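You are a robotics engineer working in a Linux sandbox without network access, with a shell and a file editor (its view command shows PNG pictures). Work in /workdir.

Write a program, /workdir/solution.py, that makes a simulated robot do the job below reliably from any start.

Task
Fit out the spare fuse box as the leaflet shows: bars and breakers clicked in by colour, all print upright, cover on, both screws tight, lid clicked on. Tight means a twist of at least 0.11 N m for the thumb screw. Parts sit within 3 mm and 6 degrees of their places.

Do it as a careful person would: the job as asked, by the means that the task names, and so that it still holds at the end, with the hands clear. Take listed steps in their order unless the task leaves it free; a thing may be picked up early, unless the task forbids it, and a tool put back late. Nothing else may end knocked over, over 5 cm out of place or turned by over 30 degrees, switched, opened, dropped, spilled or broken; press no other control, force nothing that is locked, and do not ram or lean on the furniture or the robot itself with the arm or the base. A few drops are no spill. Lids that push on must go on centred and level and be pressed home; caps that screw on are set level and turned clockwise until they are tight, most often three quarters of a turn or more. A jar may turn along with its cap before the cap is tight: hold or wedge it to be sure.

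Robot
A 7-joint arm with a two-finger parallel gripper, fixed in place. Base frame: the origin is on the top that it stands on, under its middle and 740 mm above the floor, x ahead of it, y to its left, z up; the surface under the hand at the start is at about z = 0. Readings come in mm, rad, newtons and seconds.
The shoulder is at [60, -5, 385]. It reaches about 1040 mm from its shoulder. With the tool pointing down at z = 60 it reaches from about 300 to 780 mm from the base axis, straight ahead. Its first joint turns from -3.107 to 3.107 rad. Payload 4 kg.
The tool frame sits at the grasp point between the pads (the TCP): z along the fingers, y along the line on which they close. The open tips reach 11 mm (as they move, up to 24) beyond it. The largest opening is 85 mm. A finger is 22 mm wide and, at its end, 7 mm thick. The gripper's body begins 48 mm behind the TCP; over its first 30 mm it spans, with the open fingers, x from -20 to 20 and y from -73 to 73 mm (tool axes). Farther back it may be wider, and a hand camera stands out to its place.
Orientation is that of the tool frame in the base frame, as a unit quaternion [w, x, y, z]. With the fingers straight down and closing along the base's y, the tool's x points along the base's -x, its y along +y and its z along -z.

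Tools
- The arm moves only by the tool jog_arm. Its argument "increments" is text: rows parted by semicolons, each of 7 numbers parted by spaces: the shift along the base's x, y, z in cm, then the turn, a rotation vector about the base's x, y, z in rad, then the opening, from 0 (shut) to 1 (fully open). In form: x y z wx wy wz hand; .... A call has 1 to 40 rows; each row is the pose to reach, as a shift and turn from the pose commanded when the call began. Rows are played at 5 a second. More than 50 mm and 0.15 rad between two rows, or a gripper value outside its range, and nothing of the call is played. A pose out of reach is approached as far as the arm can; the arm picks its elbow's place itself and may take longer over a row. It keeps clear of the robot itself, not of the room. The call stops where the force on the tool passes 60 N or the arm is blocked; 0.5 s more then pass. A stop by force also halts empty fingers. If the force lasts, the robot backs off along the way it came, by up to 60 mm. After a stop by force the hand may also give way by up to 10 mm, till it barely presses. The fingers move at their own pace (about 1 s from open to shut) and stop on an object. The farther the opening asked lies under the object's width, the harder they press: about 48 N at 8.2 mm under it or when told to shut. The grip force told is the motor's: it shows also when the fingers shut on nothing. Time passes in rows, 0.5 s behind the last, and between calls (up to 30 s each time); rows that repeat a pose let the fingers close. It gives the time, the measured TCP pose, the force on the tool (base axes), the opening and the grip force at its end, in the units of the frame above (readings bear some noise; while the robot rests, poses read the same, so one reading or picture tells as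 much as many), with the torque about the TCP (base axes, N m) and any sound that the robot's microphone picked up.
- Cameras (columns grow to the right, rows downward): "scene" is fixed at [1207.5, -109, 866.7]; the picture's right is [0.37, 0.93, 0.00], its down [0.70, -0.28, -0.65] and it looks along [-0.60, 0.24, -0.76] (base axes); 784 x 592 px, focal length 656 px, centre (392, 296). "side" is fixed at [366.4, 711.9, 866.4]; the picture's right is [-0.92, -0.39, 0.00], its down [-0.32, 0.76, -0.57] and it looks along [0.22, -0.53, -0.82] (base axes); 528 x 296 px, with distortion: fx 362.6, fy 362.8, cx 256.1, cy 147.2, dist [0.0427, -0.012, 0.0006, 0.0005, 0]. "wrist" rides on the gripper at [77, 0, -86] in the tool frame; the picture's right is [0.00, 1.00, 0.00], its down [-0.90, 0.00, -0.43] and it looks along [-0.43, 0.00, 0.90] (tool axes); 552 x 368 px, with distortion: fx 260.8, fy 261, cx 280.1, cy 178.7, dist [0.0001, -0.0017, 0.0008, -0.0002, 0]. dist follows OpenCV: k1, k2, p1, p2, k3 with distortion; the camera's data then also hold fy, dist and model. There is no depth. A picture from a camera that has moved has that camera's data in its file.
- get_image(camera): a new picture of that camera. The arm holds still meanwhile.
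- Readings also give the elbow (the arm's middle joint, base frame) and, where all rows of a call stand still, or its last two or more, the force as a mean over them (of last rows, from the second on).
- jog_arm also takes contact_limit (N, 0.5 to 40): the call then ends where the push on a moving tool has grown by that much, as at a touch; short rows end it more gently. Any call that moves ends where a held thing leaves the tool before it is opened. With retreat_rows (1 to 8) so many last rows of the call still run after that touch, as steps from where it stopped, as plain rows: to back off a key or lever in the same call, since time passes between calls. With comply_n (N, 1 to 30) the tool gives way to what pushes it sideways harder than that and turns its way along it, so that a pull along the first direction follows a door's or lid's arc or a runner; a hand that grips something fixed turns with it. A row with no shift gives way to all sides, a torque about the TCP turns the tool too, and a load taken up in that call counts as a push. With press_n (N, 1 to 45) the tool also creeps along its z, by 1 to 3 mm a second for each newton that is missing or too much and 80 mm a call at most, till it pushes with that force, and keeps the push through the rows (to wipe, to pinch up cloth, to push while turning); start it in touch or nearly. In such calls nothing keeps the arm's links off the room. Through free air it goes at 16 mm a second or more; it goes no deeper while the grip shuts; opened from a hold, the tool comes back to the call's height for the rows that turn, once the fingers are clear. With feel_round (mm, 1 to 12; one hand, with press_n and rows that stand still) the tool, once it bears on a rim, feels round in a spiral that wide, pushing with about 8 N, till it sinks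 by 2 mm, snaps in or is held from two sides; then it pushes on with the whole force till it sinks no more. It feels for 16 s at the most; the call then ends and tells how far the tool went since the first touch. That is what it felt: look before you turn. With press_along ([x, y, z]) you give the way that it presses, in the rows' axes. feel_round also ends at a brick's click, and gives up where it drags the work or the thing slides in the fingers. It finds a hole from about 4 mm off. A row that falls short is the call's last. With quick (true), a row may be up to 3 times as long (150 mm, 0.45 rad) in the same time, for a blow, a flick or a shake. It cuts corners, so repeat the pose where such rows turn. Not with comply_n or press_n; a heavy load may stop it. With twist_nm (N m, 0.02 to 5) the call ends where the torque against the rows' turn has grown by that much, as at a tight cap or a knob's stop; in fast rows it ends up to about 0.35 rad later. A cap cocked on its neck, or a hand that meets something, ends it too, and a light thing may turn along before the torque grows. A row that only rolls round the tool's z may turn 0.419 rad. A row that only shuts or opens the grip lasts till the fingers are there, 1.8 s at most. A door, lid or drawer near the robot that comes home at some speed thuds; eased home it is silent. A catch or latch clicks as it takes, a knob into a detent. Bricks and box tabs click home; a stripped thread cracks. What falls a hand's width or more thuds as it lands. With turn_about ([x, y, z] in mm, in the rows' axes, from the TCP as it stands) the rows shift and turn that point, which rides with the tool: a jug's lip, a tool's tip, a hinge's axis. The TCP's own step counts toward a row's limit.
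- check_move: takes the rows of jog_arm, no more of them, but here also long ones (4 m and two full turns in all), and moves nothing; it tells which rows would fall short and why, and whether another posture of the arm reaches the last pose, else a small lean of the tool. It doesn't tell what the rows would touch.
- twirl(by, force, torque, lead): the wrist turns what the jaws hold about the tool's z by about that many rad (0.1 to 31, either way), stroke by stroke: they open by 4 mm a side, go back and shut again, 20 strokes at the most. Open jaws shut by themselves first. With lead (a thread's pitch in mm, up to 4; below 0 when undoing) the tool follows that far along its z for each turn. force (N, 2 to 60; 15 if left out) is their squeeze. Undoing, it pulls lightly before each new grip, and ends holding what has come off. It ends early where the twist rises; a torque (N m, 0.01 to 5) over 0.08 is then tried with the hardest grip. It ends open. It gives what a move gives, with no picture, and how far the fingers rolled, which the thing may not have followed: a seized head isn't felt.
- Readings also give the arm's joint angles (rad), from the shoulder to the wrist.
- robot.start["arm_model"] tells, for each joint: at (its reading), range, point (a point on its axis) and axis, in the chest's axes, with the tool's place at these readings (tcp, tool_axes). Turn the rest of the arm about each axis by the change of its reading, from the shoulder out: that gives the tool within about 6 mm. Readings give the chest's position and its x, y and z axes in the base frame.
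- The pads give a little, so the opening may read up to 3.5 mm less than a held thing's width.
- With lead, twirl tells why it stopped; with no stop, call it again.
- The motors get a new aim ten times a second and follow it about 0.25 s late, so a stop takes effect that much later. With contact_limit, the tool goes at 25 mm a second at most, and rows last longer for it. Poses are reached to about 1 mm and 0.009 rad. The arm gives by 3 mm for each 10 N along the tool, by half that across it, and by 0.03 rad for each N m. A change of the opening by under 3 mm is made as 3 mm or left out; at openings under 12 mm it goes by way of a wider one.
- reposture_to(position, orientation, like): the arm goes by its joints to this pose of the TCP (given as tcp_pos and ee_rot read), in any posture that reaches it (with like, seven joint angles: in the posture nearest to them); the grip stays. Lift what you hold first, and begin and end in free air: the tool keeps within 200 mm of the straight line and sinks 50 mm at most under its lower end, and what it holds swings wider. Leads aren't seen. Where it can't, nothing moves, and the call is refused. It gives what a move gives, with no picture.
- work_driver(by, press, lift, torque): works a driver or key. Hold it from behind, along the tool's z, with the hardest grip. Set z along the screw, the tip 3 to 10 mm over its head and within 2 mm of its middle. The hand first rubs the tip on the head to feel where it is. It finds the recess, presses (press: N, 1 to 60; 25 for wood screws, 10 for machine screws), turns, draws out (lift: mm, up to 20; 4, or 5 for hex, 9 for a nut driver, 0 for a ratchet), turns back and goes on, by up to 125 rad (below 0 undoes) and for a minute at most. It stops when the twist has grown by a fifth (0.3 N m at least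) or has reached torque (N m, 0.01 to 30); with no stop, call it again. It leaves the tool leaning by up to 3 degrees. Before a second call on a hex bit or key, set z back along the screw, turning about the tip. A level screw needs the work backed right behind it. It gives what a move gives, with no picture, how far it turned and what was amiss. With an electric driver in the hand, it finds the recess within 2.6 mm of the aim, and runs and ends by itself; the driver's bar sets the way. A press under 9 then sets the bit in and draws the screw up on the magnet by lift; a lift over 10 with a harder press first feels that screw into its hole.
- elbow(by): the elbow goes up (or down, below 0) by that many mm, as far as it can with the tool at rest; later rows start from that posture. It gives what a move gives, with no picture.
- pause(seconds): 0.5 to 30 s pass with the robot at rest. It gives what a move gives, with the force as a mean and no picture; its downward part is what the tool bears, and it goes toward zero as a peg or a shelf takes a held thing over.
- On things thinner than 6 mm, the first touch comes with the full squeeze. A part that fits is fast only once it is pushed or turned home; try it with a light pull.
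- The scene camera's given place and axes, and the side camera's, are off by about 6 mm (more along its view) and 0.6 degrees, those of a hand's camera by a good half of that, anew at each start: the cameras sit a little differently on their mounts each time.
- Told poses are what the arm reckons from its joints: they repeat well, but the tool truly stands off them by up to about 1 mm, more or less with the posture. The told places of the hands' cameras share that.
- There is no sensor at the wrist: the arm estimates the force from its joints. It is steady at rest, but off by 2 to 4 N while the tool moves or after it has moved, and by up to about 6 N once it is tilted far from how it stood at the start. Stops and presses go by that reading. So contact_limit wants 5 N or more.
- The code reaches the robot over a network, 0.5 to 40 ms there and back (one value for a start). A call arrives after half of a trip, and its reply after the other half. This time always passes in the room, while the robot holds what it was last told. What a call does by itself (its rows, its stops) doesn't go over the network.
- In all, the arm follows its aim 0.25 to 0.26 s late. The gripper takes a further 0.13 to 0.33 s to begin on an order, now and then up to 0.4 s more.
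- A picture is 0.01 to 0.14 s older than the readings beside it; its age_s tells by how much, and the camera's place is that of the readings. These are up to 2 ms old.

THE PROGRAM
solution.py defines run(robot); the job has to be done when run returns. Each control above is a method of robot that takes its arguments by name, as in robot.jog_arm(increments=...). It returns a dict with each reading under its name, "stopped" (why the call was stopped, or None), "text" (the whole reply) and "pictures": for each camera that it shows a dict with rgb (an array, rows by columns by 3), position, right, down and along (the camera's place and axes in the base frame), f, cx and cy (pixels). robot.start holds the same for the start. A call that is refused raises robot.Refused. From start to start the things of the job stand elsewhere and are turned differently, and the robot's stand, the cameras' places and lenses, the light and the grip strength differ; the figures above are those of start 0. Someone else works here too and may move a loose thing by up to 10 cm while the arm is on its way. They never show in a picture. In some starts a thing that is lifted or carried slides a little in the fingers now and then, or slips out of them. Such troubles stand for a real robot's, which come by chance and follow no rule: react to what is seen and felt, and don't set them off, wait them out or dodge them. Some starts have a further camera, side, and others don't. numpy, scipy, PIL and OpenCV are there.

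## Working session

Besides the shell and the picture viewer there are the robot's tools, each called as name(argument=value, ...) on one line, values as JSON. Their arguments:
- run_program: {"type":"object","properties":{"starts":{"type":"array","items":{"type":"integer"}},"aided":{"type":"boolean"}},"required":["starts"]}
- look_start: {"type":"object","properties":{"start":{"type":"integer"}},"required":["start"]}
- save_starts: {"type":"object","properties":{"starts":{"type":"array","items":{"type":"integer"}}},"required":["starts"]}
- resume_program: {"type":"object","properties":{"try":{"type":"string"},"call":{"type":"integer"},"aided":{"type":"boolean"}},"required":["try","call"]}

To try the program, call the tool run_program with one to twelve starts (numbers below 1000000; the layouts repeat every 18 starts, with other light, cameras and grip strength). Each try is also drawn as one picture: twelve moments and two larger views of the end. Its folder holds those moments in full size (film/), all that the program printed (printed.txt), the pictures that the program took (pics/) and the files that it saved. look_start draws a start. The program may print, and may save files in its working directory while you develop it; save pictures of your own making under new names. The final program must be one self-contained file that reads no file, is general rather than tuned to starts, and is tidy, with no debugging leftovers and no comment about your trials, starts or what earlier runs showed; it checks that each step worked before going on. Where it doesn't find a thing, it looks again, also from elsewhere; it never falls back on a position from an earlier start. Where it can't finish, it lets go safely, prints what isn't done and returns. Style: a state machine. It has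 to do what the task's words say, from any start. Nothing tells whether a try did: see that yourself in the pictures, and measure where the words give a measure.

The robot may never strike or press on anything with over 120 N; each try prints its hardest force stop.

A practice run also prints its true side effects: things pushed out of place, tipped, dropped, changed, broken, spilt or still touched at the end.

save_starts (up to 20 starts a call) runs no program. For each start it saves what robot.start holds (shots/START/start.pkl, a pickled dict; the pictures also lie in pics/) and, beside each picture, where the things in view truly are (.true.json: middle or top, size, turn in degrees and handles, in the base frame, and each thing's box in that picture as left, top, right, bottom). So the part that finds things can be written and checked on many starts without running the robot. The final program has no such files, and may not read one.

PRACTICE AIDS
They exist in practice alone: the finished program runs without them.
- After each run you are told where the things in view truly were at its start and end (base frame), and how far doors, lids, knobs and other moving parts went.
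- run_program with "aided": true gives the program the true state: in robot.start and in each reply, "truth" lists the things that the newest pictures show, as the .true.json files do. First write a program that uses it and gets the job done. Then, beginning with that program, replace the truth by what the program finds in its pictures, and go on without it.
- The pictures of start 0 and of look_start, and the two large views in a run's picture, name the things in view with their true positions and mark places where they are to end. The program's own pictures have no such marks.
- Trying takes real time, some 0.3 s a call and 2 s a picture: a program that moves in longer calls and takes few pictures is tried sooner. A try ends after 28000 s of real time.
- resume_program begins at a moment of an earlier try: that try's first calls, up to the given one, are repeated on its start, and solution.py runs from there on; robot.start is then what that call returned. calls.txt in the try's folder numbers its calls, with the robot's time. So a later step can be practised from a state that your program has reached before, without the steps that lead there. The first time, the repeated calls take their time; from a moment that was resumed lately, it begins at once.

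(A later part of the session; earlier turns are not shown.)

```bash
cd /workdir; cat src/30_view.py src/35_search.py
```

```text
# ----------------------------------------------------------------------------
# Pictures, and fitting shapes to them
# ----------------------------------------------------------------------------

MAT_RGB = np.array([76.0, 92.0, 85.0])
WHITE_RGB = np.array([1.0, 1.0, 0.93])
GLARE = 5.4     # log brightness from which a pixel's colour tells little
# Per material: the ends of its run of hues (red - green, blue - green, over brightness), which
# glare pales; the scatter about that run; the least and the greatest log brightness.
TONES = np.array([
    (0.00, 0.00, 0.00, 0.01, 99.0, -9.0, 9.0),          # AIR
    (-0.02, -0.04, 0.04, -0.13, 0.035, 4.0, 5.8),       # WHITE
    (-0.03, -0.01, 0.07, -0.11, 0.060, 0.0, 4.2),       # BLACK
    (-0.32, -0.33, -1.30, -0.93, 0.070, 3.2, 5.3),      # GREEN
    (0.40, -0.05, 1.40, -0.08, 0.060, 3.3, 5.3),        # RED
    (-0.08, 0.20, -0.58, 0.80, 0.085, 3.4, 5.3),        # BLUE
    (0.10, -0.40, 0.30, -0.87, 0.060, 3.8, 5.5),        # YELLOW
    (0.13, 0.16, 0.41, 0.65, 0.055, 3.5, 5.3),          # PURPLE
    (0.08, -0.35, 0.38, -0.72, 0.100, 3.7, 5.6),        # BRASS
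    (-0.04, -0.03, 0.07, -0.24, 0.045, 4.1, 5.9),       # STEEL
    (0.17, -0.23, 0.33, -0.39, 0.045, 3.5, 5.1),        # WOOD
    (-0.10, -0.05, 0.01, -0.04, 0.025, 4.2, 5.4),       # SMOKE
    (-0.19, -0.07, -0.14, -0.09, 0.025, 3.5, 4.7),      # MAT
    (0.02, -0.10, 0.11, -0.18, 0.025, 4.3, 5.6),        # TABLE
    (-0.02, -0.04, 0.07, -0.16, 0.040, 4.0, 5.6),       # PAPER
], np.float32)


def tone(rgb):
    red, green, blue = np.moveaxis(rgb, -1, 0)
    level = (red + green + blue) / 3 + 8
    return np.stack([(red - green) / level, (blue - green) / level, np.log(level)], -1)


def likeness(tones, material):
    """From 0 to 1, how well tones suit a material; anything suits AIR."""
    a0, b0, a1, b1, scatter, least, most = np.moveaxis(TONES[material], -1, 0)
    a, b, level = tones[..., 0] - a0, tones[..., 1] - b0, tones[..., 2]
    along = np.clip((a * (a1 - a0) + b * (b1 - b0)) / ((a1 - a0) ** 2 + (b1 - b0) ** 2), 0, 1)
    miss = ((a - along * (a1 - a0)) ** 2 + (b - along * (b1 - b0)) ** 2) / scatter ** 2
    miss += ((level - np.clip(level, least, most)) / 0.15) ** 2
    return 1 / (1 + (miss / 3) ** 2)


def teal(rgb):
    """Pixels that may be the mat, whatever the camera's colour cast."""
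    a, b, level = np.moveaxis(tone(rgb), -1, 0)
    return (a > -0.4) & (a < -0.05) & (np.abs(b + 0.06) < 0.18) & (level > 3.6) & (level < 5.2)


def colour_gain(pictures):
    """The gain per channel that brings the teal mat to its usual colour."""
    pixels = np.concatenate([cv2.blur(p['rgb'], (5, 5))[::3, ::3].reshape(-1, 3) for p in pictures]).astype(np.float32)
    mat = pixels[teal(pixels)]
    if len(mat) < 50:
        return np.ones(3)
    return MAT_RGB / np.median(mat[mat[:, 1] >= np.percentile(mat[:, 1], 30)], 0)


def sample(image, pixels):
    flat = pixels.reshape(-1, 2).astype(np.float32)
    width = 1024
    padded = np.zeros((-(-len(flat) // width) * width or width, 2), np.float32)
    padded[:len(flat)] = flat
    values = cv2.remap(image, padded.reshape(-1, width, 2), None, cv2.INTER_LINEAR, borderMode=cv2.BORDER_REPLICATE)
    return values.reshape(-1, *image.shape[2:])[:len(flat)].reshape(*pixels.shape[:-1], *image.shape[2:])


class View:
    """A picture with its camera. mount corrects the told place of the camera."""

    def __init__(self, picture, gain, mount=np.eye(4)):
        self.picture = picture
        self.told = pose(np.array([picture['right'], picture['down'], picture['along']]).T, picture['position'])
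        self.told[:3, :3] = Rotation.from_matrix(self.told[:3, :3]).as_matrix()
        self.frame = self.told @ mount
        self.focal = np.array([picture['f'], picture.get('fy', picture['f'])])
        self.centre = np.array([picture['cx'], picture['cy']])
        self.lens = np.array(picture.get('dist', np.zeros(5)), float)
        brightest = 250 * (gain / WHITE_RGB).min() * WHITE_RGB
        self.rgb = cv2.GaussianBlur(np.minimum(picture['rgb'] * gain, brightest).astype(np.float32), (0, 0), 0.6)
        self.clear = np.zeros(self.rgb.shape[:2], np.float32)     # 1 where the hand hides nothing
        self.clear[3:-3, 3:-3] = 1
        self.maps = {}

    @property
    def eye(self):
        return self.frame[:3, 3]

    def project(self, points):
        return self.pixels_of((points - self.eye) @ self.frame[:3, :3])

    def pixels_of(self, local):
        """Pixels of points given in the camera's axes; those far out of sight go outside."""
        flat = np.clip(local[..., :2] / np.maximum(local[..., 2:], 1e-3), -1.5, 1.5)
        x, y = flat[..., :1], flat[..., 1:]
        k1, k2, p1, p2, k3 = self.lens
        r2 = x * x + y * y
        bent = flat * (1 + r2 * (k1 + r2 * (k2 + r2 * k3)) + 2 * (p1 * y + p2 * x)) + r2 * [p2, p1]
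        return bent * self.focal + self.centre

    def rays(self, pixels):
        matrix = np.array([[self.focal[0], 0, self.centre[0]], [0, self.focal[1], self.centre[1]], [0, 0, 1]])
        flat = cv2.undistortPoints(np.asarray(pixels, float).reshape(-1, 1, 2), matrix, self.lens)[:, 0]
        return unit(np.c_[flat, np.ones(len(flat))]) @ self.frame[:3, :3].T

    def sees(self, points):
        return sample(self.clear, self.project(points)) > 0.99

    @cached_property
    def tones(self):
        return tone(cv2.GaussianBlur(self.rgb, (0, 0), 0.8))

    def likeness(self, material):
        if material not in self.maps:
            self.maps[material] = likeness(self.tones, material)
        return self.maps[material]

    @cached_property
    def grain(self):
        """The picture's edges, thinned, as vectors at twice the angle of their gradient."""
        logs = np.log(cv2.GaussianBlur(self.rgb, (0, 0), 0.5) + 20)
        logs = 2 * logs - logs.mean(-1, keepdims=True)
        dx, dy = (cv2.Sobel(logs, cv2.CV_32F, k, 1 - k) / 8 for k in (1, 0))
        double = np.dstack([(dx * dx - dy * dy).mean(-1), (2 * dx * dy).mean(-1)])
        power = np.linalg.norm(double, axis=-1)
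        angle = np.arctan2(double[..., 1], double[..., 0]) / 2
        way = np.dstack([np.cos(angle), np.sin(angle)])
        pixels = np.indices(power.shape)[::-1].transpose(1, 2, 0)
        ridge = (power >= sample(power, pixels + way)) & (power > sample(power, pixels - way))
        return double * (ridge * self.clear / (power + 0.025 ** 2))[..., None]

    def blurred_grain(self, width):
        if ('grain', width) not in self.maps:
            self.maps['grain', width] = np.clip(cv2.GaussianBlur(self.grain, (0, 0), width) * 2.5 * width, -1, 1)
        return self.maps['grain', width]


def hidden(eye, points, others):
    """Which points lie behind one of the other things, given as (shape, pose)."""
    result = np.zeros(len(points), bool)
    rays = points - eye
    for shape, frame in others:
        to_middle = apply(frame, shape.middle) - eye
        reach = np.clip(rays @ to_middle / (rays ** 2).sum(1), 0, 1)
        near = ~result & (np.linalg.norm(rays * reach[:, None] - to_middle, axis=1) < shape.radius)
        if near.any():
            length = shape.cast(apply(inverse(frame), eye), rays[near] @ frame[:3, :3])[0]
            result[near] = (1 - length) * np.linalg.norm(rays[near], axis=1) > 2.0
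    return result


class Outline:
    """The edges of a shape that a view should show, and what the picture holds across each."""

    def __init__(self, shape, frame, view, others, reach):
        self.view = view
        eye = apply(inverse(frame), view.eye)
        points, ways, aside, left, right, fold = shape.aspect(eye, 1.2 / view.focal[0])
        keep = view.sees(apply(frame, points))
        keep[keep] = ~hidden(view.eye, apply(frame, points[keep]), others)
        self.points, self.left, self.right = points[keep], left[keep], right[keep]
        self.rise = fold[keep] @ frame[2, :3]
        self.worth = np.where(self.left != self.right, 1.0, 0.5)
        placed = apply(frame, self.points)
        self.pixels = view.project(placed)
        along = unit(view.project(placed + ways[keep] @ frame[:3, :3].T * 0.5) - self.pixels)
        self.across = along[:, ::-1] * [1, -1]
        towards = view.project(placed + aside[keep] @ frame[:3, :3].T) - self.pixels
        self.across *= np.sign((self.across * towards).sum(1))[:, None]
        self._scan(along, reach)

    def _scan(self, along, reach):
        """The three best steps in the picture across each point: offsets and strengths."""
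        offsets = np.arange(-reach - 2, reach + 2.1, 0.5)
        line = self.pixels[:, None] + offsets[:, None] * self.across[:, None]
        rgb = sum(sample(self.view.rgb, line + s * along[:, None]) for s in (-1, 0, 1)) / 3
        tones = tone(rgb)
        change = (rgb[:, 5:-3] - rgb[:, 3:-5]) / (rgb[:, 4:-4].mean(-1, keepdims=True) + 20)
        grey = change.mean(-1)
        slope = np.sqrt(grey ** 2 + 4 * ((change - grey[..., None]) ** 2).mean(-1))
        steep = np.linalg.norm(rgb[:, 5:-3] - rgb[:, 3:-5], axis=-1)
        steep = np.sqrt(steep * slope)
        left, right = self.left[:, None], self.right[:, None]
        least = np.where(tones[..., 2] > GLARE, 0.6, 0.1)
        on_left, on_right = (least + (1 - least) * likeness(tones, side) for side in (left, right))
        suits = np.maximum(on_left[:, :-8], on_left[:, 1:-7]) * np.maximum(on_right[:, 8:], on_right[:, 7:-1])
        strength = slope ** 2 / (slope ** 2 + 0.035 ** 2) * suits
        strength *= np.where((left == right) & (grey * self.rise[:, None] < -0.005), 0.3, 1)
        strength *= sample(self.view.clear, line[:, 4:-4]) > 0.99
        peak = (steep[:, 1:-1] >= steep[:, :-2]) & (steep[:, 1:-1] > steep[:, 2:])
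        strength = strength[:, 1:-1] * peak
        best = np.argsort(-strength, axis=1)[:, :3]
        before, at, after = (np.take_along_axis(steep, best + k, 1) for k in range(3))
        fine = np.clip(0.5 * (before - after) / np.minimum(before - 2 * at + after, -1e-6), -0.5, 0.5)
        self.offsets = offsets[5 + best] + 0.5 * fine
        self.strengths = np.take_along_axis(strength, best, 1)

    def misses(self, frame, width, camera=None):
        """For a pose of the shape: each point's distance to its edge in pixels, and its weight."""
        camera = self.view.frame if camera is None else camera
        pixels = self.view.pixels_of(apply(inverse(camera) @ frame, self.points))
        miss = self.offsets - ((pixels - self.pixels) * self.across).sum(1)[:, None]
        weight = self.strengths * np.exp(-0.5 * (miss / width) ** 2)
        total = weight.sum(1)
        return (miss * weight).sum(1) / (total + 1e-9), self.worth * np.minimum(total, 1)

    def slopes(self, frame, about, camera=None):
        """How the points move across their edges for a small shift and turn of the shape."""
        camera = self.view.frame if camera is None else camera
        placed = apply(frame, self.points)
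        local = apply(inverse(camera), placed)
        pull = self.across * self.view.focal / local[:, 2:]
        pull = np.c_[pull, -(pull * local[:, :2]).sum(1) / local[:, 2]] @ camera[:3, :3].T
        return np.c_[pull, np.cross(placed - about, pull)]


Fit = namedtuple('Fit', 'pose score count')


def fit(shape, frame, views, others=(), slack=(20, 20, 20, 0.3, 0.3, 0.3), reaches=(8, 4, 2), axes=np.eye(3)):
    """Moves a shape till its edges lie on those in the views.

    slack: how far it may well be from the pose given, as shifts and turns in those axes.
    """
    both = np.kron(np.eye(2), axes)
    start, stiffness = frame, both / np.square(slack) @ both.T
    outlines = []
    for reach in reaches:
        outlines = [Outline(shape, frame, view, others, reach + 1) for view in views]
        for width in np.array([0.7, 0.55, 0.45, 0.35, 0.35]) * reach:
            about = apply(frame, shape.middle)
            gone = np.r_[about - apply(start, shape.middle), rotation_vector(frame[:3, :3] @ start[:3, :3].T)]
            matrix, vector = stiffness, -stiffness @ gone
            for outline in outlines:
                miss, weight = outline.misses(frame, width)
                slopes = outline.slopes(frame, about)
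                weighted = slopes.T * (weight / (4 * width ** 2))
                matrix, vector = matrix + weighted @ slopes, vector + weighted @ miss
            frame = nudged(frame, 1.3 * np.linalg.solve(matrix, vector), about)
    count = sum(outline.worth.sum() for outline in outlines)
    return Fit(frame, sum(outline.misses(frame, 0.9)[1].sum() for outline in outlines) / (count + 1e-9), count)


def calibrate(shape, frame, views, mount, reaches=(10, 6, 4, 2, 2)):
    """Finds the hand camera's true mount together with the pose of a level thing seen from several sides."""
    stiffness = 1 / np.square([50, 50, 1.0, 0.002, 0.002, 1, 4, 4, 4, 0.01, 0.01, 0.01])
    start = frame
    for reach in reaches:
        for view in views:
            view.frame = view.told @ mount
        outlines = [Outline(shape, frame, view, (), reach + 1) for view in views]
        for width in np.array([0.7, 0.55, 0.45, 0.35, 0.35]) * reach:
            about = apply(frame, shape.middle)
            gone = np.r_[about - apply(start, shape.middle), rotation_vector(frame[:3, :3] @ start[:3, :3].T),
                         mount[:3, 3], rotation_vector(mount[:3, :3])]
            matrix, vector = np.diag(stiffness), -stiffness * gone
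            for outline in outlines:
                camera = outline.view.told @ mount
                miss, weight = outline.misses(frame, width, camera)
                slopes = np.c_[outline.slopes(frame, about, camera),
                               -outline.slopes(frame, camera[:3, 3], camera) @ np.kron(np.eye(2), camera[:3, :3])]
                weighted = slopes.T * (weight / (4 * width ** 2))
                matrix, vector = matrix + weighted @ slopes, vector + weighted @ miss
            step = 1.3 * np.linalg.solve(matrix, vector)
            frame, mount = nudged(frame, step[:6], about), mount @ pose(rotation(step[9:]), step[6:9])
    for view in views:
        view.frame = view.told @ mount
    return mount, frame


# ----------------------------------------------------------------------------
# Searching pictures for a shape
# ----------------------------------------------------------------------------

RANDOM = np.random.default_rng(0)
FREE = np.array([1, 1, 0.7, 0.7, 0.7, 1])
LEVEL = np.array([1, 1, 0.1, 0.01, 0.01, 1])


def resemblance(shape, frames, views, blur, stride=1):
    """For many poses, from about 0 to 1: how like the shape's sketch the views look there."""
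    total, seen = np.zeros(len(frames)), np.zeros(len(frames))
    middles = frames[:, :3, :3] @ shape.middle + frames[:, :3, 3]
    materials = np.unique(shape.material)
    for view in views:
        height, width = view.clear.shape
        local = (middles - view.eye) @ view.frame[:3, :3]
        margin = shape.radius * view.focal[0] / np.maximum(local[:, 2:], 1)
        pixels = view.pixels_of(local)
        inside = np.flatnonzero(((pixels > -margin / 2) & (pixels < [width, height] + margin / 2)).all(1) & (local[:, 2] > 40))
        if not len(inside):
            continue
        grain = view.blurred_grain(float(np.clip(np.round(blur * view.focal[0] / np.median(local[inside, 2])), 1, 6)))
        maps = np.stack([(2 * view.likeness(m) - 1) * view.clear for m in materials])
        for chunk in np.array_split(inside, -(-len(inside) // 4000)):
            placed = (inverse(view.frame) @ frames[chunk]).astype(np.float32)
            sides, which = np.unique(((-local[chunk, None] @ placed[:, :3, :3])[:, 0] @ SIDES.T).argmax(1), return_inverse=True)
            faces, material, edges, ways = (np.array(field)[:, ::stride] for field in zip(*map(shape.sketch, sides)))
            points = np.concatenate([faces, edges, edges + ways], 1).astype(np.float32)[which]
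            points = points @ placed[:, :3, :3].transpose(0, 2, 1) + placed[:, None, :3, 3]
            on_faces, on_edges, ahead = np.split(points[..., :2] / np.maximum(points[..., 2:], 1), 3, axis=1)
            along = ahead - on_edges
            along = (along[..., 0] + 1j * along[..., 1]) ** 2
            (fx, fy), (ex, ey) = (np.clip(np.moveaxis(p * view.focal + view.centre + 0.5, -1, 0), 0,
                                          [[[width - 1]], [[height - 1]]]).astype(int) for p in (on_faces, on_edges))
            colour = maps[np.searchsorted(materials, material)[which], fy, fx].mean(1)
            found = grain[ey, ex]
            edge = -((found[..., 0] * along.real + found[..., 1] * along.imag) / (np.abs(along) + 1e-12)).mean(1)
            total[chunk] += 0.4 * colour + 0.9 * edge
            seen[chunk] += view.clear[fy, fx].mean(1)
    return total / (seen + 0.5)


def distinct(shape, frames, scores, count, apart):
    """The best poses, leaving out those whose corners lie near a better one's."""
    order = np.argsort(-scores)[:100 * count]
    corners = frames[order, :3, :3] @ shape.corners.T + frames[order, :3, 3:]
    chosen, left = [], np.arange(len(order))
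    while len(left) and len(chosen) < count:
        chosen.append(order[left[0]])
        left = left[np.abs(corners[left] - corners[left[0]]).max((1, 2)) > apart]
    return np.array(chosen, int)


def climb(shape, frames, views, freedom, blurs=(4, 4, 3, 3, 2, 2, 1.5, 1.5), axes=np.eye(3)):
    """Improves poses by random steps. freedom: 0 to 1 for each shift and turn in those axes."""
    tries = 24
    for blur in blurs:
        steps = RANDOM.normal(size=(len(frames), tries, 6)) * freedom * blur * 0.6
        steps = (steps * (RANDOM.random(steps.shape) < 0.6)) @ np.kron(np.eye(2), axes.T)
        steps[:, 0] = 0
        rot = rotations(steps[..., 3:].reshape(-1, 3) * 1.6 / shape.radius).reshape(-1, tries, 3, 3) @ frames[:, None, :3, :3]
        middles = frames[:, :3, :3] @ shape.middle + frames[:, :3, 3]
        trials = poses(rot, middles[:, None] + steps[..., :3] - rot @ shape.middle)
        scores = resemblance(shape, trials.reshape(-1, 4, 4), views, blur).reshape(-1, tries)
        frames, scores = trials[np.arange(len(frames)), scores.argmax(1)], scores.max(1)
    return frames, scores


def rated(shape, result, views):
    """A fit with its score made up of the edges that were met and the overall resemblance."""
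    edges = result.score * result.count / (result.count + 25)
    return result._replace(score=(edges + resemblance(shape, result.pose[None], views, 1.5)[0]) / 2)


def best_fit(shape, guesses, views, others, freedom, axes=np.eye(3)):
    """The pose that suits the views best, starting from many rough guesses."""
    for stride, count in ((3, 2500), (1, 40)):
        scores = resemblance(shape, guesses, views, 4, stride)
        guesses = guesses[np.argsort(-scores)[:count] if stride > 1 else distinct(shape, guesses, scores, count, 8)]
    frames, scores = climb(shape, guesses, views, freedom, axes=axes)
    results = []
    for index in distinct(shape, frames, scores, 4, 4):
        if scores[index] > scores.max() - 0.12:
            result = fit(shape, frames[index], views, others, freedom * [8, 8, 8, 0.2, 0.2, 0.2], (4, 2), axes)
            results.append(rated(shape, result, views))
    return max(results, key=lambda result: result.score)


def key_map(view, material, others):
    """Where a view shows a material that the known things don't account for: pale ones broadly, others in spots."""
    pale = material in (WHITE, SMOKE)
    known = [apply(frame, grid(*piece.T)) for shape, frame in others for piece, own in zip(shape.pieces, shape.material)
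             if own in (material, PAPER) or pale and own != MAT]
    image = view.likeness(material) * (1 - silhouette(view, np.reshape(known, (-1, 8, 3)), 1)) * view.clear
    scale = view.focal[0] / max(view.eye[2] - 40, 80)
    if pale:
        return cv2.blur(image * (1 - 0.6 * view.likeness(TABLE)), (int(40 * scale),) * 2)
    image = cv2.blur(image, (max(2, int(3 * scale)),) * 2)
    image = cv2.morphologyEx(image, cv2.MORPH_TOPHAT, np.ones((int(45 * scale),) * 2, np.uint8))
    return cv2.dilate(image, np.ones((int(4 * scale) * 2 + 1,) * 2, np.uint8))


def seeds(points, maps, views, count):
    """Those of the points that stand out most in the views' maps."""
    total, seen = np.zeros(len(points)), np.zeros(len(points))
    for view, image in zip(views, maps):
        clear, value = sample(np.dstack([view.clear, image]), view.project(points)).T
        total, seen = total + clear * value, seen + clear
    share = total / (seen + 0.3)
    order = np.argsort(-share)[:count]
    return points[order[share[order] > 0.2]]


def tops(places, others):
    """The height of the table, or of what stands on it, at each place."""
    heights = np.zeros(len(places))
    for shape, frame in others:
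        near = np.flatnonzero(np.linalg.norm(places - apply(frame, shape.middle)[:2], axis=1) < shape.radius)
        if len(near):
            eyes = apply(inverse(frame), np.c_[places[near], np.full(len(near), 500.0)])
            heights[near] = np.maximum(heights[near], 500 - shape.cast(eyes, np.tile(-frame[2, :3], (len(near), 1)))[0])
    return heights


def search(kind, views, others, places, anyhow=False):
    """The best fit of a thing that rests near one of the places, or lies there anyhow; None if nothing shows."""
    guesses, ground = [], tops(places, others)
    for material, mark in kind.marks:
        maps = [key_map(view, material, others) for view in views]
        if anyhow:
            near = seeds(np.array([(x, y, z) for z in range(8, 110, 6) for x, y in places]), maps, views, 600)
            if len(near):
                rot = Rotation.random(50000, random_state=RANDOM).as_matrix()
                guesses.append(poses(rot, near[RANDOM.integers(len(near), size=len(rot))] - rot @ mark))
            continue
        for rest in kind.rests:
            points = np.c_[places, ground + apply(rest, mark)[2]][ground < 30]
            near = seeds(points, maps, views, 600 if material in (BLACK, WHITE, SMOKE) else 250)
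            whole = 2 * np.pi / (1 if abs(rest[2, 2]) < 0.5 else kind.turns or 50)
            rot = rotations(np.outer(spread(0, whole, min(0.3, 9 / kind.shape.radius)), Z)) @ rest[:3, :3]
            guesses.append(poses(rot, near[:, None] - rot @ mark).reshape(-1, 4, 4))
    if not sum(map(len, guesses)):
        return None
    return best_fit(kind.shape, np.concatenate(guesses), views, others, FREE if anyhow or len(kind.rests) > 1 else LEVEL)


def find_board(pictures):
    """The rough pose of the teal board, with its y towards the robot, or None."""
    step, xs, ys = 10.0, np.arange(-200, 1400, 10.0), np.arange(-1000, 1000, 10.0)
    points = grid(xs, ys, [10])
    votes, seen = np.zeros(len(points)), np.zeros(len(points))
    for picture in pictures:
        view = View(picture, np.ones(3))
        inside = view.sees(points)
        if inside.sum() > 500:
            tones = tone(sample(cv2.blur(view.rgb, (3, 3)), view.project(points)))
            table = np.median(tones[inside & (tones[:, 2] >= np.percentile(tones[inside, 2], 85))], 0)
            a, b, level = (tones - table).T
            votes += inside * ((a < -0.11) & (a > -0.4) & (np.abs(b - 0.04) < 0.12) & (level < -0.2) & (level > -1.7))
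            seen += inside
    image = (votes / np.maximum(seen, 1)).reshape(len(xs), len(ys)).astype(np.float32)
    offsets = grid(*[np.arange(-52, 53) * step] * 2, [0])
    best = (0.2, None)
    for yaw in spread(0, np.pi, 1.5 * DEG):
        beyond = (np.abs(offsets @ rotation(Z * yaw)) - BOARD.bounds[1])[:, :2].max(1).reshape(105, 105)
        inner, rim = (beyond < 0) * (1.0 + 2 * (beyond > -30)), (beyond >= 0) & (beyond < 40)
        scores = cv2.filter2D(image, -1, inner / inner.sum() - rim / rim.sum(), borderType=cv2.BORDER_CONSTANT)
        if scores.max() > best[0]:
            best = (scores.max(), shift(*points[scores.argmax(), :2]) @ turn(Z, yaw))
    board = best[1]
    return board if board is None or board[:2, 1] @ board[:2, 3] < 0 else board @ turn(Z, np.pi)


def find_leaflet(views, board):
    """The fit of the leaflet's panel, which faces the board from the robot's side."""
    x, y, yaw = grid(span(-250, 250, 10), span(140, 300, 10), span(-0.4, 0.4, 0.04)).T
    guesses = board @ poses(rotations(np.outer(yaw, Z)), np.c_[x, y, 0 * x + 4]) @ turn(X, 60 * DEG)
    scores = resemblance(LEAFLET, guesses, views, 7)
    frames, scores = climb(LEAFLET, guesses[distinct(LEAFLET, guesses, scores, 20, 20)], views, LEVEL, (7, 7, 5, 5, 4, 3, 3, 2))
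    return Fit(frames[scores.argmax()], scores.max(), 0)
```

```bash
cd /workdir; cat src/40_hand.py src/50_arm.py src/60_bench.py
```

```text
# ----------------------------------------------------------------------------
# The hand's bulk, and clearances between sets of boxes
# ----------------------------------------------------------------------------

FULL_OPEN = 85.0
PAD_HALF = 11.0
PAD_LENGTH = 37.5
Boxes = namedtuple('Boxes', 'centre axes half')


def boxes_of(hulls, frame=np.eye(4)):
    hulls = np.asarray(hulls, float).reshape(-1, 2, 3)
    return Boxes(apply(frame, hulls.mean(1)), np.tile(frame[:3, :3], (len(hulls), 1, 1)),
                 np.abs(hulls[:, 1] - hulls[:, 0]) / 2)


def joined(sets):
    return Boxes(*(np.concatenate(field) for field in zip(*sets)))


def moved(boxes, frame):
    return Boxes(apply(frame, boxes.centre), frame[:3, :3] @ boxes.axes, boxes.half)


def clearance(boxes, frames, obstacles, limit=30.0):
    """For each pose of a set of boxes, the least gap to the obstacles (below 0: overlap), up to a limit."""
    frames = np.asarray(frames).reshape(-1, 4, 4)
    result = np.full(len(frames), limit)
    size = np.linalg.norm(boxes.half, axis=1)
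    for first in range(0, len(frames), 200):
        rot, pos = frames[first:first + 200, :3, :3], frames[first:first + 200, :3, 3]
        centre = (rot @ boxes.centre.T).transpose(0, 2, 1) + pos[:, None]
        offset = ((centre.reshape(-1, 3) @ obstacles.axes.transpose(1, 0, 2).reshape(3, -1)).reshape(*centre.shape[:2], -1, 3)
                  - np.einsum('ki,kij->kj', obstacles.centre, obstacles.axes))
        rough = (np.maximum(np.abs(offset) - obstacles.half, 0) ** 2).sum(-1)
        n, i, k = np.nonzero(rough < ((size + limit) ** 2)[:, None])
        t, a, b = offset[n, i, k], obstacles.half[k], boxes.half[i]
        mix = obstacles.axes[k].transpose(0, 2, 1) @ rot[n] @ boxes.axes[i]
        wide = np.abs(mix)
        apart = np.maximum((np.abs(t) - a - (wide * b[:, None]).sum(2)).max(1),
                           (np.abs((mix * t[..., None]).sum(1)) - b - (wide * a[..., None]).sum(1)).max(1))
        close = apart < limit
        n, t, a, b, mix, wide, apart = (v[close] for v in (n, t, a, b, mix, wide, apart))
        for p, q in itertools.product(range(3), repeat=2):
            length = np.sqrt(np.maximum(1 - mix[:, p, q] ** 2, 0))
            between = (np.abs(t[:, p - 1] * mix[:, p - 2, q] - t[:, p - 2] * mix[:, p - 1, q])
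                       - a[:, p - 2] * wide[:, p - 1, q] - a[:, p - 1] * wide[:, p - 2, q]
                       - b[:, q - 2] * wide[:, p, q - 1] - b[:, q - 1] * wide[:, p, q - 2])
            apart = np.where(length > 0.05, np.maximum(apart, between / np.maximum(length, 0.05)), apart)
        np.minimum.at(result, first + n, apart)
    return result


def tip_reach(opening):
    """How far the fingertips reach beyond the TCP; they swing forward as they close."""
    return np.sqrt(57.5 ** 2 - (opening / 2 - 5.7) ** 2) - 33.3


def pad_boxes(opening):
    tip = tip_reach(opening)
    return boxes_of([[(-PAD_HALF, s * opening / 2, tip - PAD_LENGTH), (PAD_HALF, s * (opening / 2 + 7.5), tip)]
                     for s in (-1, 1)])


def link_boxes(opening):
    """The linkage between the palm and the pads."""
    tip, side = tip_reach(opening), opening / 2
    inner, outer = np.array([side + 7.5, tip - 44.5]), np.array([side + 25.5, tip - 51.0])
    crank = np.array([30.6, -83.5])
    distance = np.linalg.norm(outer - crank)
    angle = (np.arctan2(*(outer - crank)[::-1])
             - np.arccos((distance ** 2 + 31.7 ** 2 - 47.6 ** 2) / (2 * distance * 31.7)))
    knuckle = crank + 31.7 * np.array([np.cos(angle), np.sin(angle)])
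    links = [((13.2, -77.5), inner, 19.5, 6.0), (outer, (side + 7.5, tip - 35.0), 13.5, 6.0),
             (knuckle, outer, 13.5, 6.5), (crank, knuckle, 13.5, 8.0),
             ((side + 11.0, tip - 38.0), (side + 6.0, tip - 13.0), 10.0, 4.0)]
    sets = []
    for s, (a, b, half_width, half_depth) in itertools.product((-1, 1), links):
        a, b = np.array([0, s * a[0], a[1]]), np.array([0, s * b[0], b[1]])
        way = unit(b - a)
        sets.append(Boxes([(a + b) / 2], [np.array([X, np.cross(way, X), way]).T],
                          [[half_width, half_depth, np.linalg.norm(b - a) / 2 + 0.7 * half_depth]]))
    return joined(sets)


PALM = boxes_of([[(-22, -40, -90), (22, 40, -63)]])
BODY = boxes_of([[(-32, -38, -110), (32, 38, -82)],
                 [(-46, -34, -330), (46, 34, -105)], [(-34, -46, -330), (34, 46, -105)],
                 [(62, -14, -116), (100, 14, -80)],
                 [(30, -47, -150), (82, 47, -112)],
                 [(-58, -17, -135), (-40, 17, -90)]])
FOREARM = boxes_of([[(-42, -42, -330), (42, 42, 35)]])      # about the wrist, with z away from the elbow


def body_boxes(opening):
    """All of the hand but its pads."""
    return joined([link_boxes(opening), PALM, BODY])


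@lru_cache(maxsize=None)
def hand_boxes(opening):
    return joined([pad_boxes(opening), body_boxes(opening)])


def corners_of(boxes):
    return boxes.centre[:, None] + (grid([-1, 1], [-1, 1], [-1, 1]) * boxes.half[:, None]) @ boxes.axes.transpose(0, 2, 1)


def silhouette(view, solids, margin):
    """1 at the pixels that convex solids, given by their corners, cover or come near."""
    covered = np.zeros(view.clear.shape, np.uint8)
    for pixels in view.project(solids):
        cv2.fillConvexPoly(covered, cv2.convexHull(np.round(pixels).astype(np.int32)), 1)
    return cv2.dilate(covered, np.ones((2 * margin + 1,) * 2, np.uint8))


def mask_hand(view, tool, opening, held=None):
    """Marks the pixels of a wrist view that the hand covers. held: the corners of a thing between the pads."""
    fingers = silhouette(view, apply(tool, corners_of(joined([pad_boxes(opening), link_boxes(opening)]))), 2)
    if held is not None:
        between = np.clip(held, [-80, -opening / 2, -40], [60, opening / 2, 100])
        fingers *= 1 - silhouette(view, apply(tool, between[None]), 5)
    view.clear *= (1 - fingers) * (1 - silhouette(view, apply(tool, corners_of(PALM)), 2))


# ----------------------------------------------------------------------------
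# The arm
# ----------------------------------------------------------------------------

DOWN = np.diag([-1.0, 1.0, -1.0])


def tool_rotation(heading, lean=0.0):
    """Fingers down, the camera looking towards heading; a lean swings the fingertips that way."""
    return rotation(Z * heading) @ rotation(-Y * lean) @ DOWN


class Kinematics:
    def __init__(self, start):
        model, chest = start['arm_model'], np.array(start['chest position'])
        self.at, self.limits = np.array(model['at']), np.array(model['range'])
        self.points, self.axes = np.array(model['point']) + chest, unit(np.array(model['axis']))
        self.tool = pose(np.array(model['tool_axes']).T, np.array(model['tcp']) + chest)
        _, points, _ = self.forward(np.zeros(7))
        self.shoulder = np.r_[points[0, :2], points[1, 2]]
        self.upper, self.lower = points[3, 2] - points[1, 2], points[5, 2] - points[3, 2]
        self.hand = np.dot(self.tool[:3, 3] - self.points[5], self.tool[:3, 2])

    def forward(self, joints):
        """The tool's pose, and a point on each joint's axis with that axis."""
        rot, pos, points, axes = np.eye(3), np.zeros(3), [], []
        for point, axis, angle in zip(self.points, self.axes, joints - self.at):
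            points.append(rot @ point + pos)
            axes.append(rot @ axis)
            rot = rot @ rotation(axis * angle)
            pos = points[-1] - rot @ point
        return pose(rot, pos) @ self.tool, np.array(points), np.array(axes)

    def postures(self, frames):
        """Rough joint angles with the elbow straight up, and how far each pose is within reach (mm)."""
        frames = np.asarray(frames).reshape(-1, 4, 4)
        way = frames[:, :3, 2]
        wrist = frames[:, :3, 3] - self.hand * way - self.shoulder
        distance = np.linalg.norm(wrist, axis=1)
        azimuth = np.arctan2(wrist[:, 1], wrist[:, 0])
        bend = np.arccos(np.clip((distance ** 2 - self.upper ** 2 - self.lower ** 2) / (2 * self.upper * self.lower), -1, 1))
        pitch = np.arccos(wrist[:, 2] / distance) - np.arctan2(self.lower * np.sin(bend), self.upper + self.lower * np.cos(bend))
        forearm = Rotation.from_euler('ZY', np.c_[azimuth, pitch + bend]).as_matrix()
        local = forearm.transpose(0, 2, 1) @ frames[:, :3, :3]
        joints = np.c_[azimuth, pitch, 0 * pitch, bend, -np.arctan2(local[:, 1, 2], local[:, 0, 2]),
                       np.arccos(np.clip(local[:, 2, 2], -1, 1)), np.arctan2(local[:, 2, 1], local[:, 2, 0])]
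        return joints, self.upper + self.lower - distance

    def forearms(self, frames):
        """The forearm's pose for each of the tool's, with the elbow straight up."""
        joints = self.postures(frames)[0]
        rot = Rotation.from_euler('ZY', np.c_[joints[:, 0], joints[:, 1] + joints[:, 3]]).as_matrix()
        return poses(rot, frames[:, :3, 3] - self.hand * frames[:, :3, 2])

    def ease(self, frames):
        """Above 0 where the arm takes a pose without straining a joint; 1 for a comfortable one."""
        joints, spare = self.postures(frames)
        radius = self.upper * np.sin(joints[:, 1]) + self.lower * np.sin(joints[:, 1] + joints[:, 3])
        return np.min([(spare - 4) / 40, (radius - 210) / 120, (2.48 - joints[:, 3]) / 0.3,
                       (2.4 - np.abs(joints[:, 4])) / 0.7, (1.98 - joints[:, 5]) / 0.2, (joints[:, 5] - 0.15) / 0.3,
                       (2.8 - np.abs(joints[:, 6])) / 0.5, np.ones(len(joints))], 0)

    def hub(self, frame, point):
        """A roomy pose high up towards a point, in which the last joint stands as it does for a given pose."""
        roll = np.clip(self.postures(frame)[0][0, 6], -2.3, 2.3)
        return self.forward(np.array([np.arctan2(point[1], point[0]), 0.45, 0, 1.25, 0, np.pi - 1.7, roll]))[0]

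    def follow(self, joints, frames):
        """The joint angles at each pose, by the least motion from one to the next."""
        postures = []
        for target in frames:
            for _ in range(3):
                tool, points, axes = self.forward(joints)
                error = np.r_[(target[:3, 3] - tool[:3, 3]) / 300, rotation_vector(target[:3, :3] @ tool[:3, :3].T)]
                jacobian = np.r_[np.cross(axes, tool[:3, 3] - points).T / 300, axes.T]
                joints = joints + jacobian.T @ np.linalg.solve(jacobian @ jacobian.T + 1e-3 * np.eye(6), error)
            postures.append(joints)
        return np.array(postures)

    def strain(self, joints, frames, obstacles):
        """How near its limits a path leads the arm, and how twisted it leaves it; infinite if it can't follow."""
        postures = self.follow(joints, frames)
        tools, points, _ = map(np.array, zip(*map(self.forward, postures)))
        forearms = [pose(swing(Z, wrist - elbow), wrist) for elbow, wrist in points[:, [3, 5]]]
        spare = np.minimum(postures - self.limits[:, 0], self.limits[:, 1] - postures).min()
        if spare < 0.04 or np.abs(tools - frames).max() > 3 or clearance(FOREARM, forearms, obstacles).min() < 12:
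            return np.inf
        return max(0, 1 - spare / 0.2) + max(0, abs(postures[-1, 2]) - 0.4) + max(0, abs(postures[-1, 4]) - 1.8)

    def sweep(self, joints, start, end):
        """The poses on the way from start to end when all joints turn evenly."""
        last = self.follow(self.postures(end)[0][0], [end])[0]
        stops = [self.forward(joints + share * (last - joints))[0] for share in span(0, 1, 0.11 / (np.abs(last - joints).sum() / 1.3 + 0.11))[1:-1]]
        return [frame for a, b in zip([start] + stops, stops + [end]) for frame in line(a, b)]


def refined(frames):
    """A path with poses put in between, for checking clearances."""
    return frames[:1] + [frame for a, b in zip(frames, frames[1:]) for frame in line(a, b, 16, 0.07)]


def line(start, end, step=45.0, angle_step=0.13, extra_roll=0.0):
    """Poses after start up to end: the tool's z swings the short way while it rolls about that z."""
    tilt = rotation_vector(swing(start[:3, 2], end[:3, 2]))
    roll = yaw_of((rotation(tilt) @ start[:3, :3]).T @ end[:3, :3]) + extra_roll
    count = max(1, int(np.ceil(max(gap(start, end)[0] / step, np.hypot(np.linalg.norm(tilt), roll) / angle_step))))
    return [pose(rotation(tilt * t) @ start[:3, :3] @ rotation(Z * roll * t), start[:3, 3] + t * (end[:3, 3] - start[:3, 3]))
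            for t in np.arange(1, count + 1) / count]


class Arm:
    """Sends poses as rows and keeps the newest readings."""

    def __init__(self, robot):
        self.robot = robot
        self.reading = robot.start
        self.kinematics = Kinematics(robot.start)
        self.asked = min(FULL_OPEN, robot.start['gripper_width'])
        self.clicked = False

    @property
    def tool(self):
        w, x, y, z = self.reading['ee_rot']
        return pose(Rotation.from_quat([x, y, z, w]).as_matrix(), self.reading['tcp_pos'])

    @property
    def joints(self):
        return np.array(self.reading['joint angles'])

    @property
    def opening(self):
        return min(FULL_OPEN, self.reading['gripper_width'])

    @property
    def force(self):
        return np.array(self.reading.get('mean force', self.reading['force']))

    def holds(self, width):
        return self.asked < width and -4.5 < self.opening - width < 2.5

    def call(self, name, **arguments):
        self.reading = getattr(self.robot, name)(**arguments)
        self.clicked |= any(line.startswith('heard') and ('snap' in line or 'click' in line) for line in self.reading['text'].splitlines())
        return self.reading

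    def rows(self, frames, start):
        values = [np.r_[(frame[:3, 3] - start[:3, 3]) / 10, rotation_vector(frame[:3, :3] @ start[:3, :3].T),
                        np.clip(self.asked / FULL_OPEN, 0, 1)] for frame in frames]
        return '; '.join(' '.join(f'{v:.4f}' for v in row) for row in values)

    def play(self, frames, **options):
        """Runs through poses in as few calls as may be. False if a call was stopped."""
        frames, start = list(frames), self.tool
        while frames:
            count = 1
            while count < min(40, len(frames)) and gap(start, frames[count])[1] < 2.9:
                count += 1
            if self.call('jog_arm', increments=self.rows(frames[:count], start), **options)['stopped']:
                return False
            start, frames = frames[count - 1], frames[count:]
            if frames and (gap(start, self.tool)[0] > 10 or gap(start, self.tool)[1] > 0.1):
                return False
        return True

    def move(self, target, step=45.0, rest=1, **options):
        return self.play(line(self.tool, target, step) + [target] * rest, **options)

    def nudge(self, offset):
        """Shifts the commanded pose, from which the tool stands off while it bears on something."""
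        return self.move(shift(*offset) @ self.tool, 8, rest=2)

    def set_fingers(self, opening):
        self.asked = opening
        self.play([self.tool])

    def lift_elbow(self):
        """Takes back the sag that the elbow gathers over many moves."""
        kinematics = self.kinematics
        top = kinematics.shoulder[2] + kinematics.upper * np.cos(kinematics.postures(self.tool)[0][0, 1])
        if top - self.reading['elbow'][2] > 15:
            self.call('elbow', by=float(top - self.reading['elbow'][2]))

    def repose(self, target):
        """Goes to a pose in free air by the joints, into the posture with the elbow up."""
        x, y, z, w = Rotation.from_matrix(target[:3, :3]).as_quat()
        self.call('reposture_to', position=target[:3, 3].tolist(), orientation=[w, x, y, z],
                  like=self.kinematics.postures(target)[0][0].tolist())


# ----------------------------------------------------------------------------
# What stands on the bench
# ----------------------------------------------------------------------------

COLOUR_NAMES = {GREEN: 'green', RED: 'red', BLUE: 'blue', YELLOW: 'yellow', PURPLE: 'purple'}
TABLE_SLAB = [(-1500, -1500, -200), (1500, 1500, 0)]
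ROBOT_STAND = [[(-200, -110, 0), (120, 260, 115)], [(0, -65, 0), (120, 55, 480)], [(-100, 120, 0), (0, 220, 1000)]]
SCREW_RISE = 4.3        # how far a screw's head stands off the cover before it is turned
GROUND_GIVE = 1.0       # the fingers may come this much nearer to table and board than to anything else


class Thing:
    """pose: where it is, or None while that isn't known.

    place: its pose in the box when it is fitted.
    approach: offsets from that place at which it halts on its way in.
    proud: how far above its place it may come to bear, if it is rightly set.
    """

    def __init__(self, name, kind, place=np.eye(4), approach=(), proud=3.8):
        self.name, self.kind, self.shape = name, kind, kind.shape
        self.place, self.approach, self.proud = place, approach, proud
        self.pose = None
        self.fitted = False
        self.setbacks = 0

    @property
    def middle(self):
        return apply(self.pose, self.shape.middle)


class Bench:
    def __init__(self):
        self.board = None
        self.leaflet = None
        self.box = Thing('fuse box', BOX)
        self.box.fitted = True
        self.holder = Thing('screw holder', HOLDER)
        self.bars = [Thing(COLOUR_NAMES[colour] + ' bar', BARS[colour], shift(x, 55, 21), [(0, 0, 45), (0, 0, 14)])
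                     for colour, x in ((BLUE, -40), (GREEN, 40))]
        beside = [(2.5, 0, 80), (2.5, 0, 24)]
        self.modules = [Thing('main switch', MAIN, shift(-45, 0, 8.5), beside)]
        self.modules += [Thing(COLOUR_NAMES[colour] + ' breaker', BREAKERS[colour], shift(18 * k - 18, 0, 8.5), beside)
                         for k, colour in enumerate(STRIP)]
        self.cover = Thing('cover', COVER, shift(0, 0, 22), [(0, -110, 85), (0, 0, 72), (0, 0, 28)], 2.0)
        self.screws = [Thing(side + ' screw', SCREW, shift(x, 0, 48 + SCREW_RISE), [(0, 0, 40), (0, 0, 16)], 3.5)
                       for side, x in (('left', -105), ('right', 105))]
        self.lid = Thing('lid', LID, shift(0, 0, 66), [(0, 0, 45), (0, 0, 22)])
        # The leaflet's steps; within one, the order is free.
        self.steps = [self.bars, *([module] for module in self.modules), [self.cover], self.screws, [self.lid]]
        self.parts = sum(self.steps, [])
        self.things = [self.box, self.holder] + self.parts

    @property
    def anchor(self):
        """The thing by which the box's pose is seen."""
        return self.cover if self.cover.fitted else self.box

    def put(self, thing, frame):
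        """Notes where a thing is; the box and its fitted parts go together."""
        thing.pose = frame
        if thing.fitted:
            box = frame @ inverse(thing.place)
            for other in self.things:
                if other.fitted:
                    other.pose = box @ other.place

    def over(self, goal, offset):
        """A pose shifted in the box's axes."""
        return shift(*self.box.pose[:3, :3] @ offset) @ goal

    def others(self, *without):
        """Shape and pose of all that is known, but for some things."""
        fixed = [(BOARD, self.board), (LEAFLET, self.leaflet)]
        loose = [(thing.shape, thing.pose) for thing in self.things if thing not in without]
        return [(shape, frame) for shape, frame in fixed + loose if frame is not None]

    def obstacles(self, *without):
        sunk = shift(z=-GROUND_GIVE)
        sets = [boxes_of(TABLE_SLAB, sunk), boxes_of(ROBOT_STAND)]
        for shape, frame in self.others(*without):
            if shape is LEAFLET:
                sets.append(boxes_of([(-214, -4, -150), (214, 304, 6)], frame))
            else:
                sets.append(boxes_of(shape.hulls, sunk @ frame if shape is BOARD else frame))
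        return joined(sets)

    def places(self, around=None, reach=0):
        """Points on a fine grid: over the board and the table beside it, or about a point."""
        if around is None:
            return apply(self.board, grid(span(-530, 530, 4), span(-240, 320, 4), [0]))[:, :2]
        offsets = grid(*[span(-reach, reach, 4)] * 2)
        return around[:2] + offsets[np.linalg.norm(offsets, axis=1) <= reach]
```

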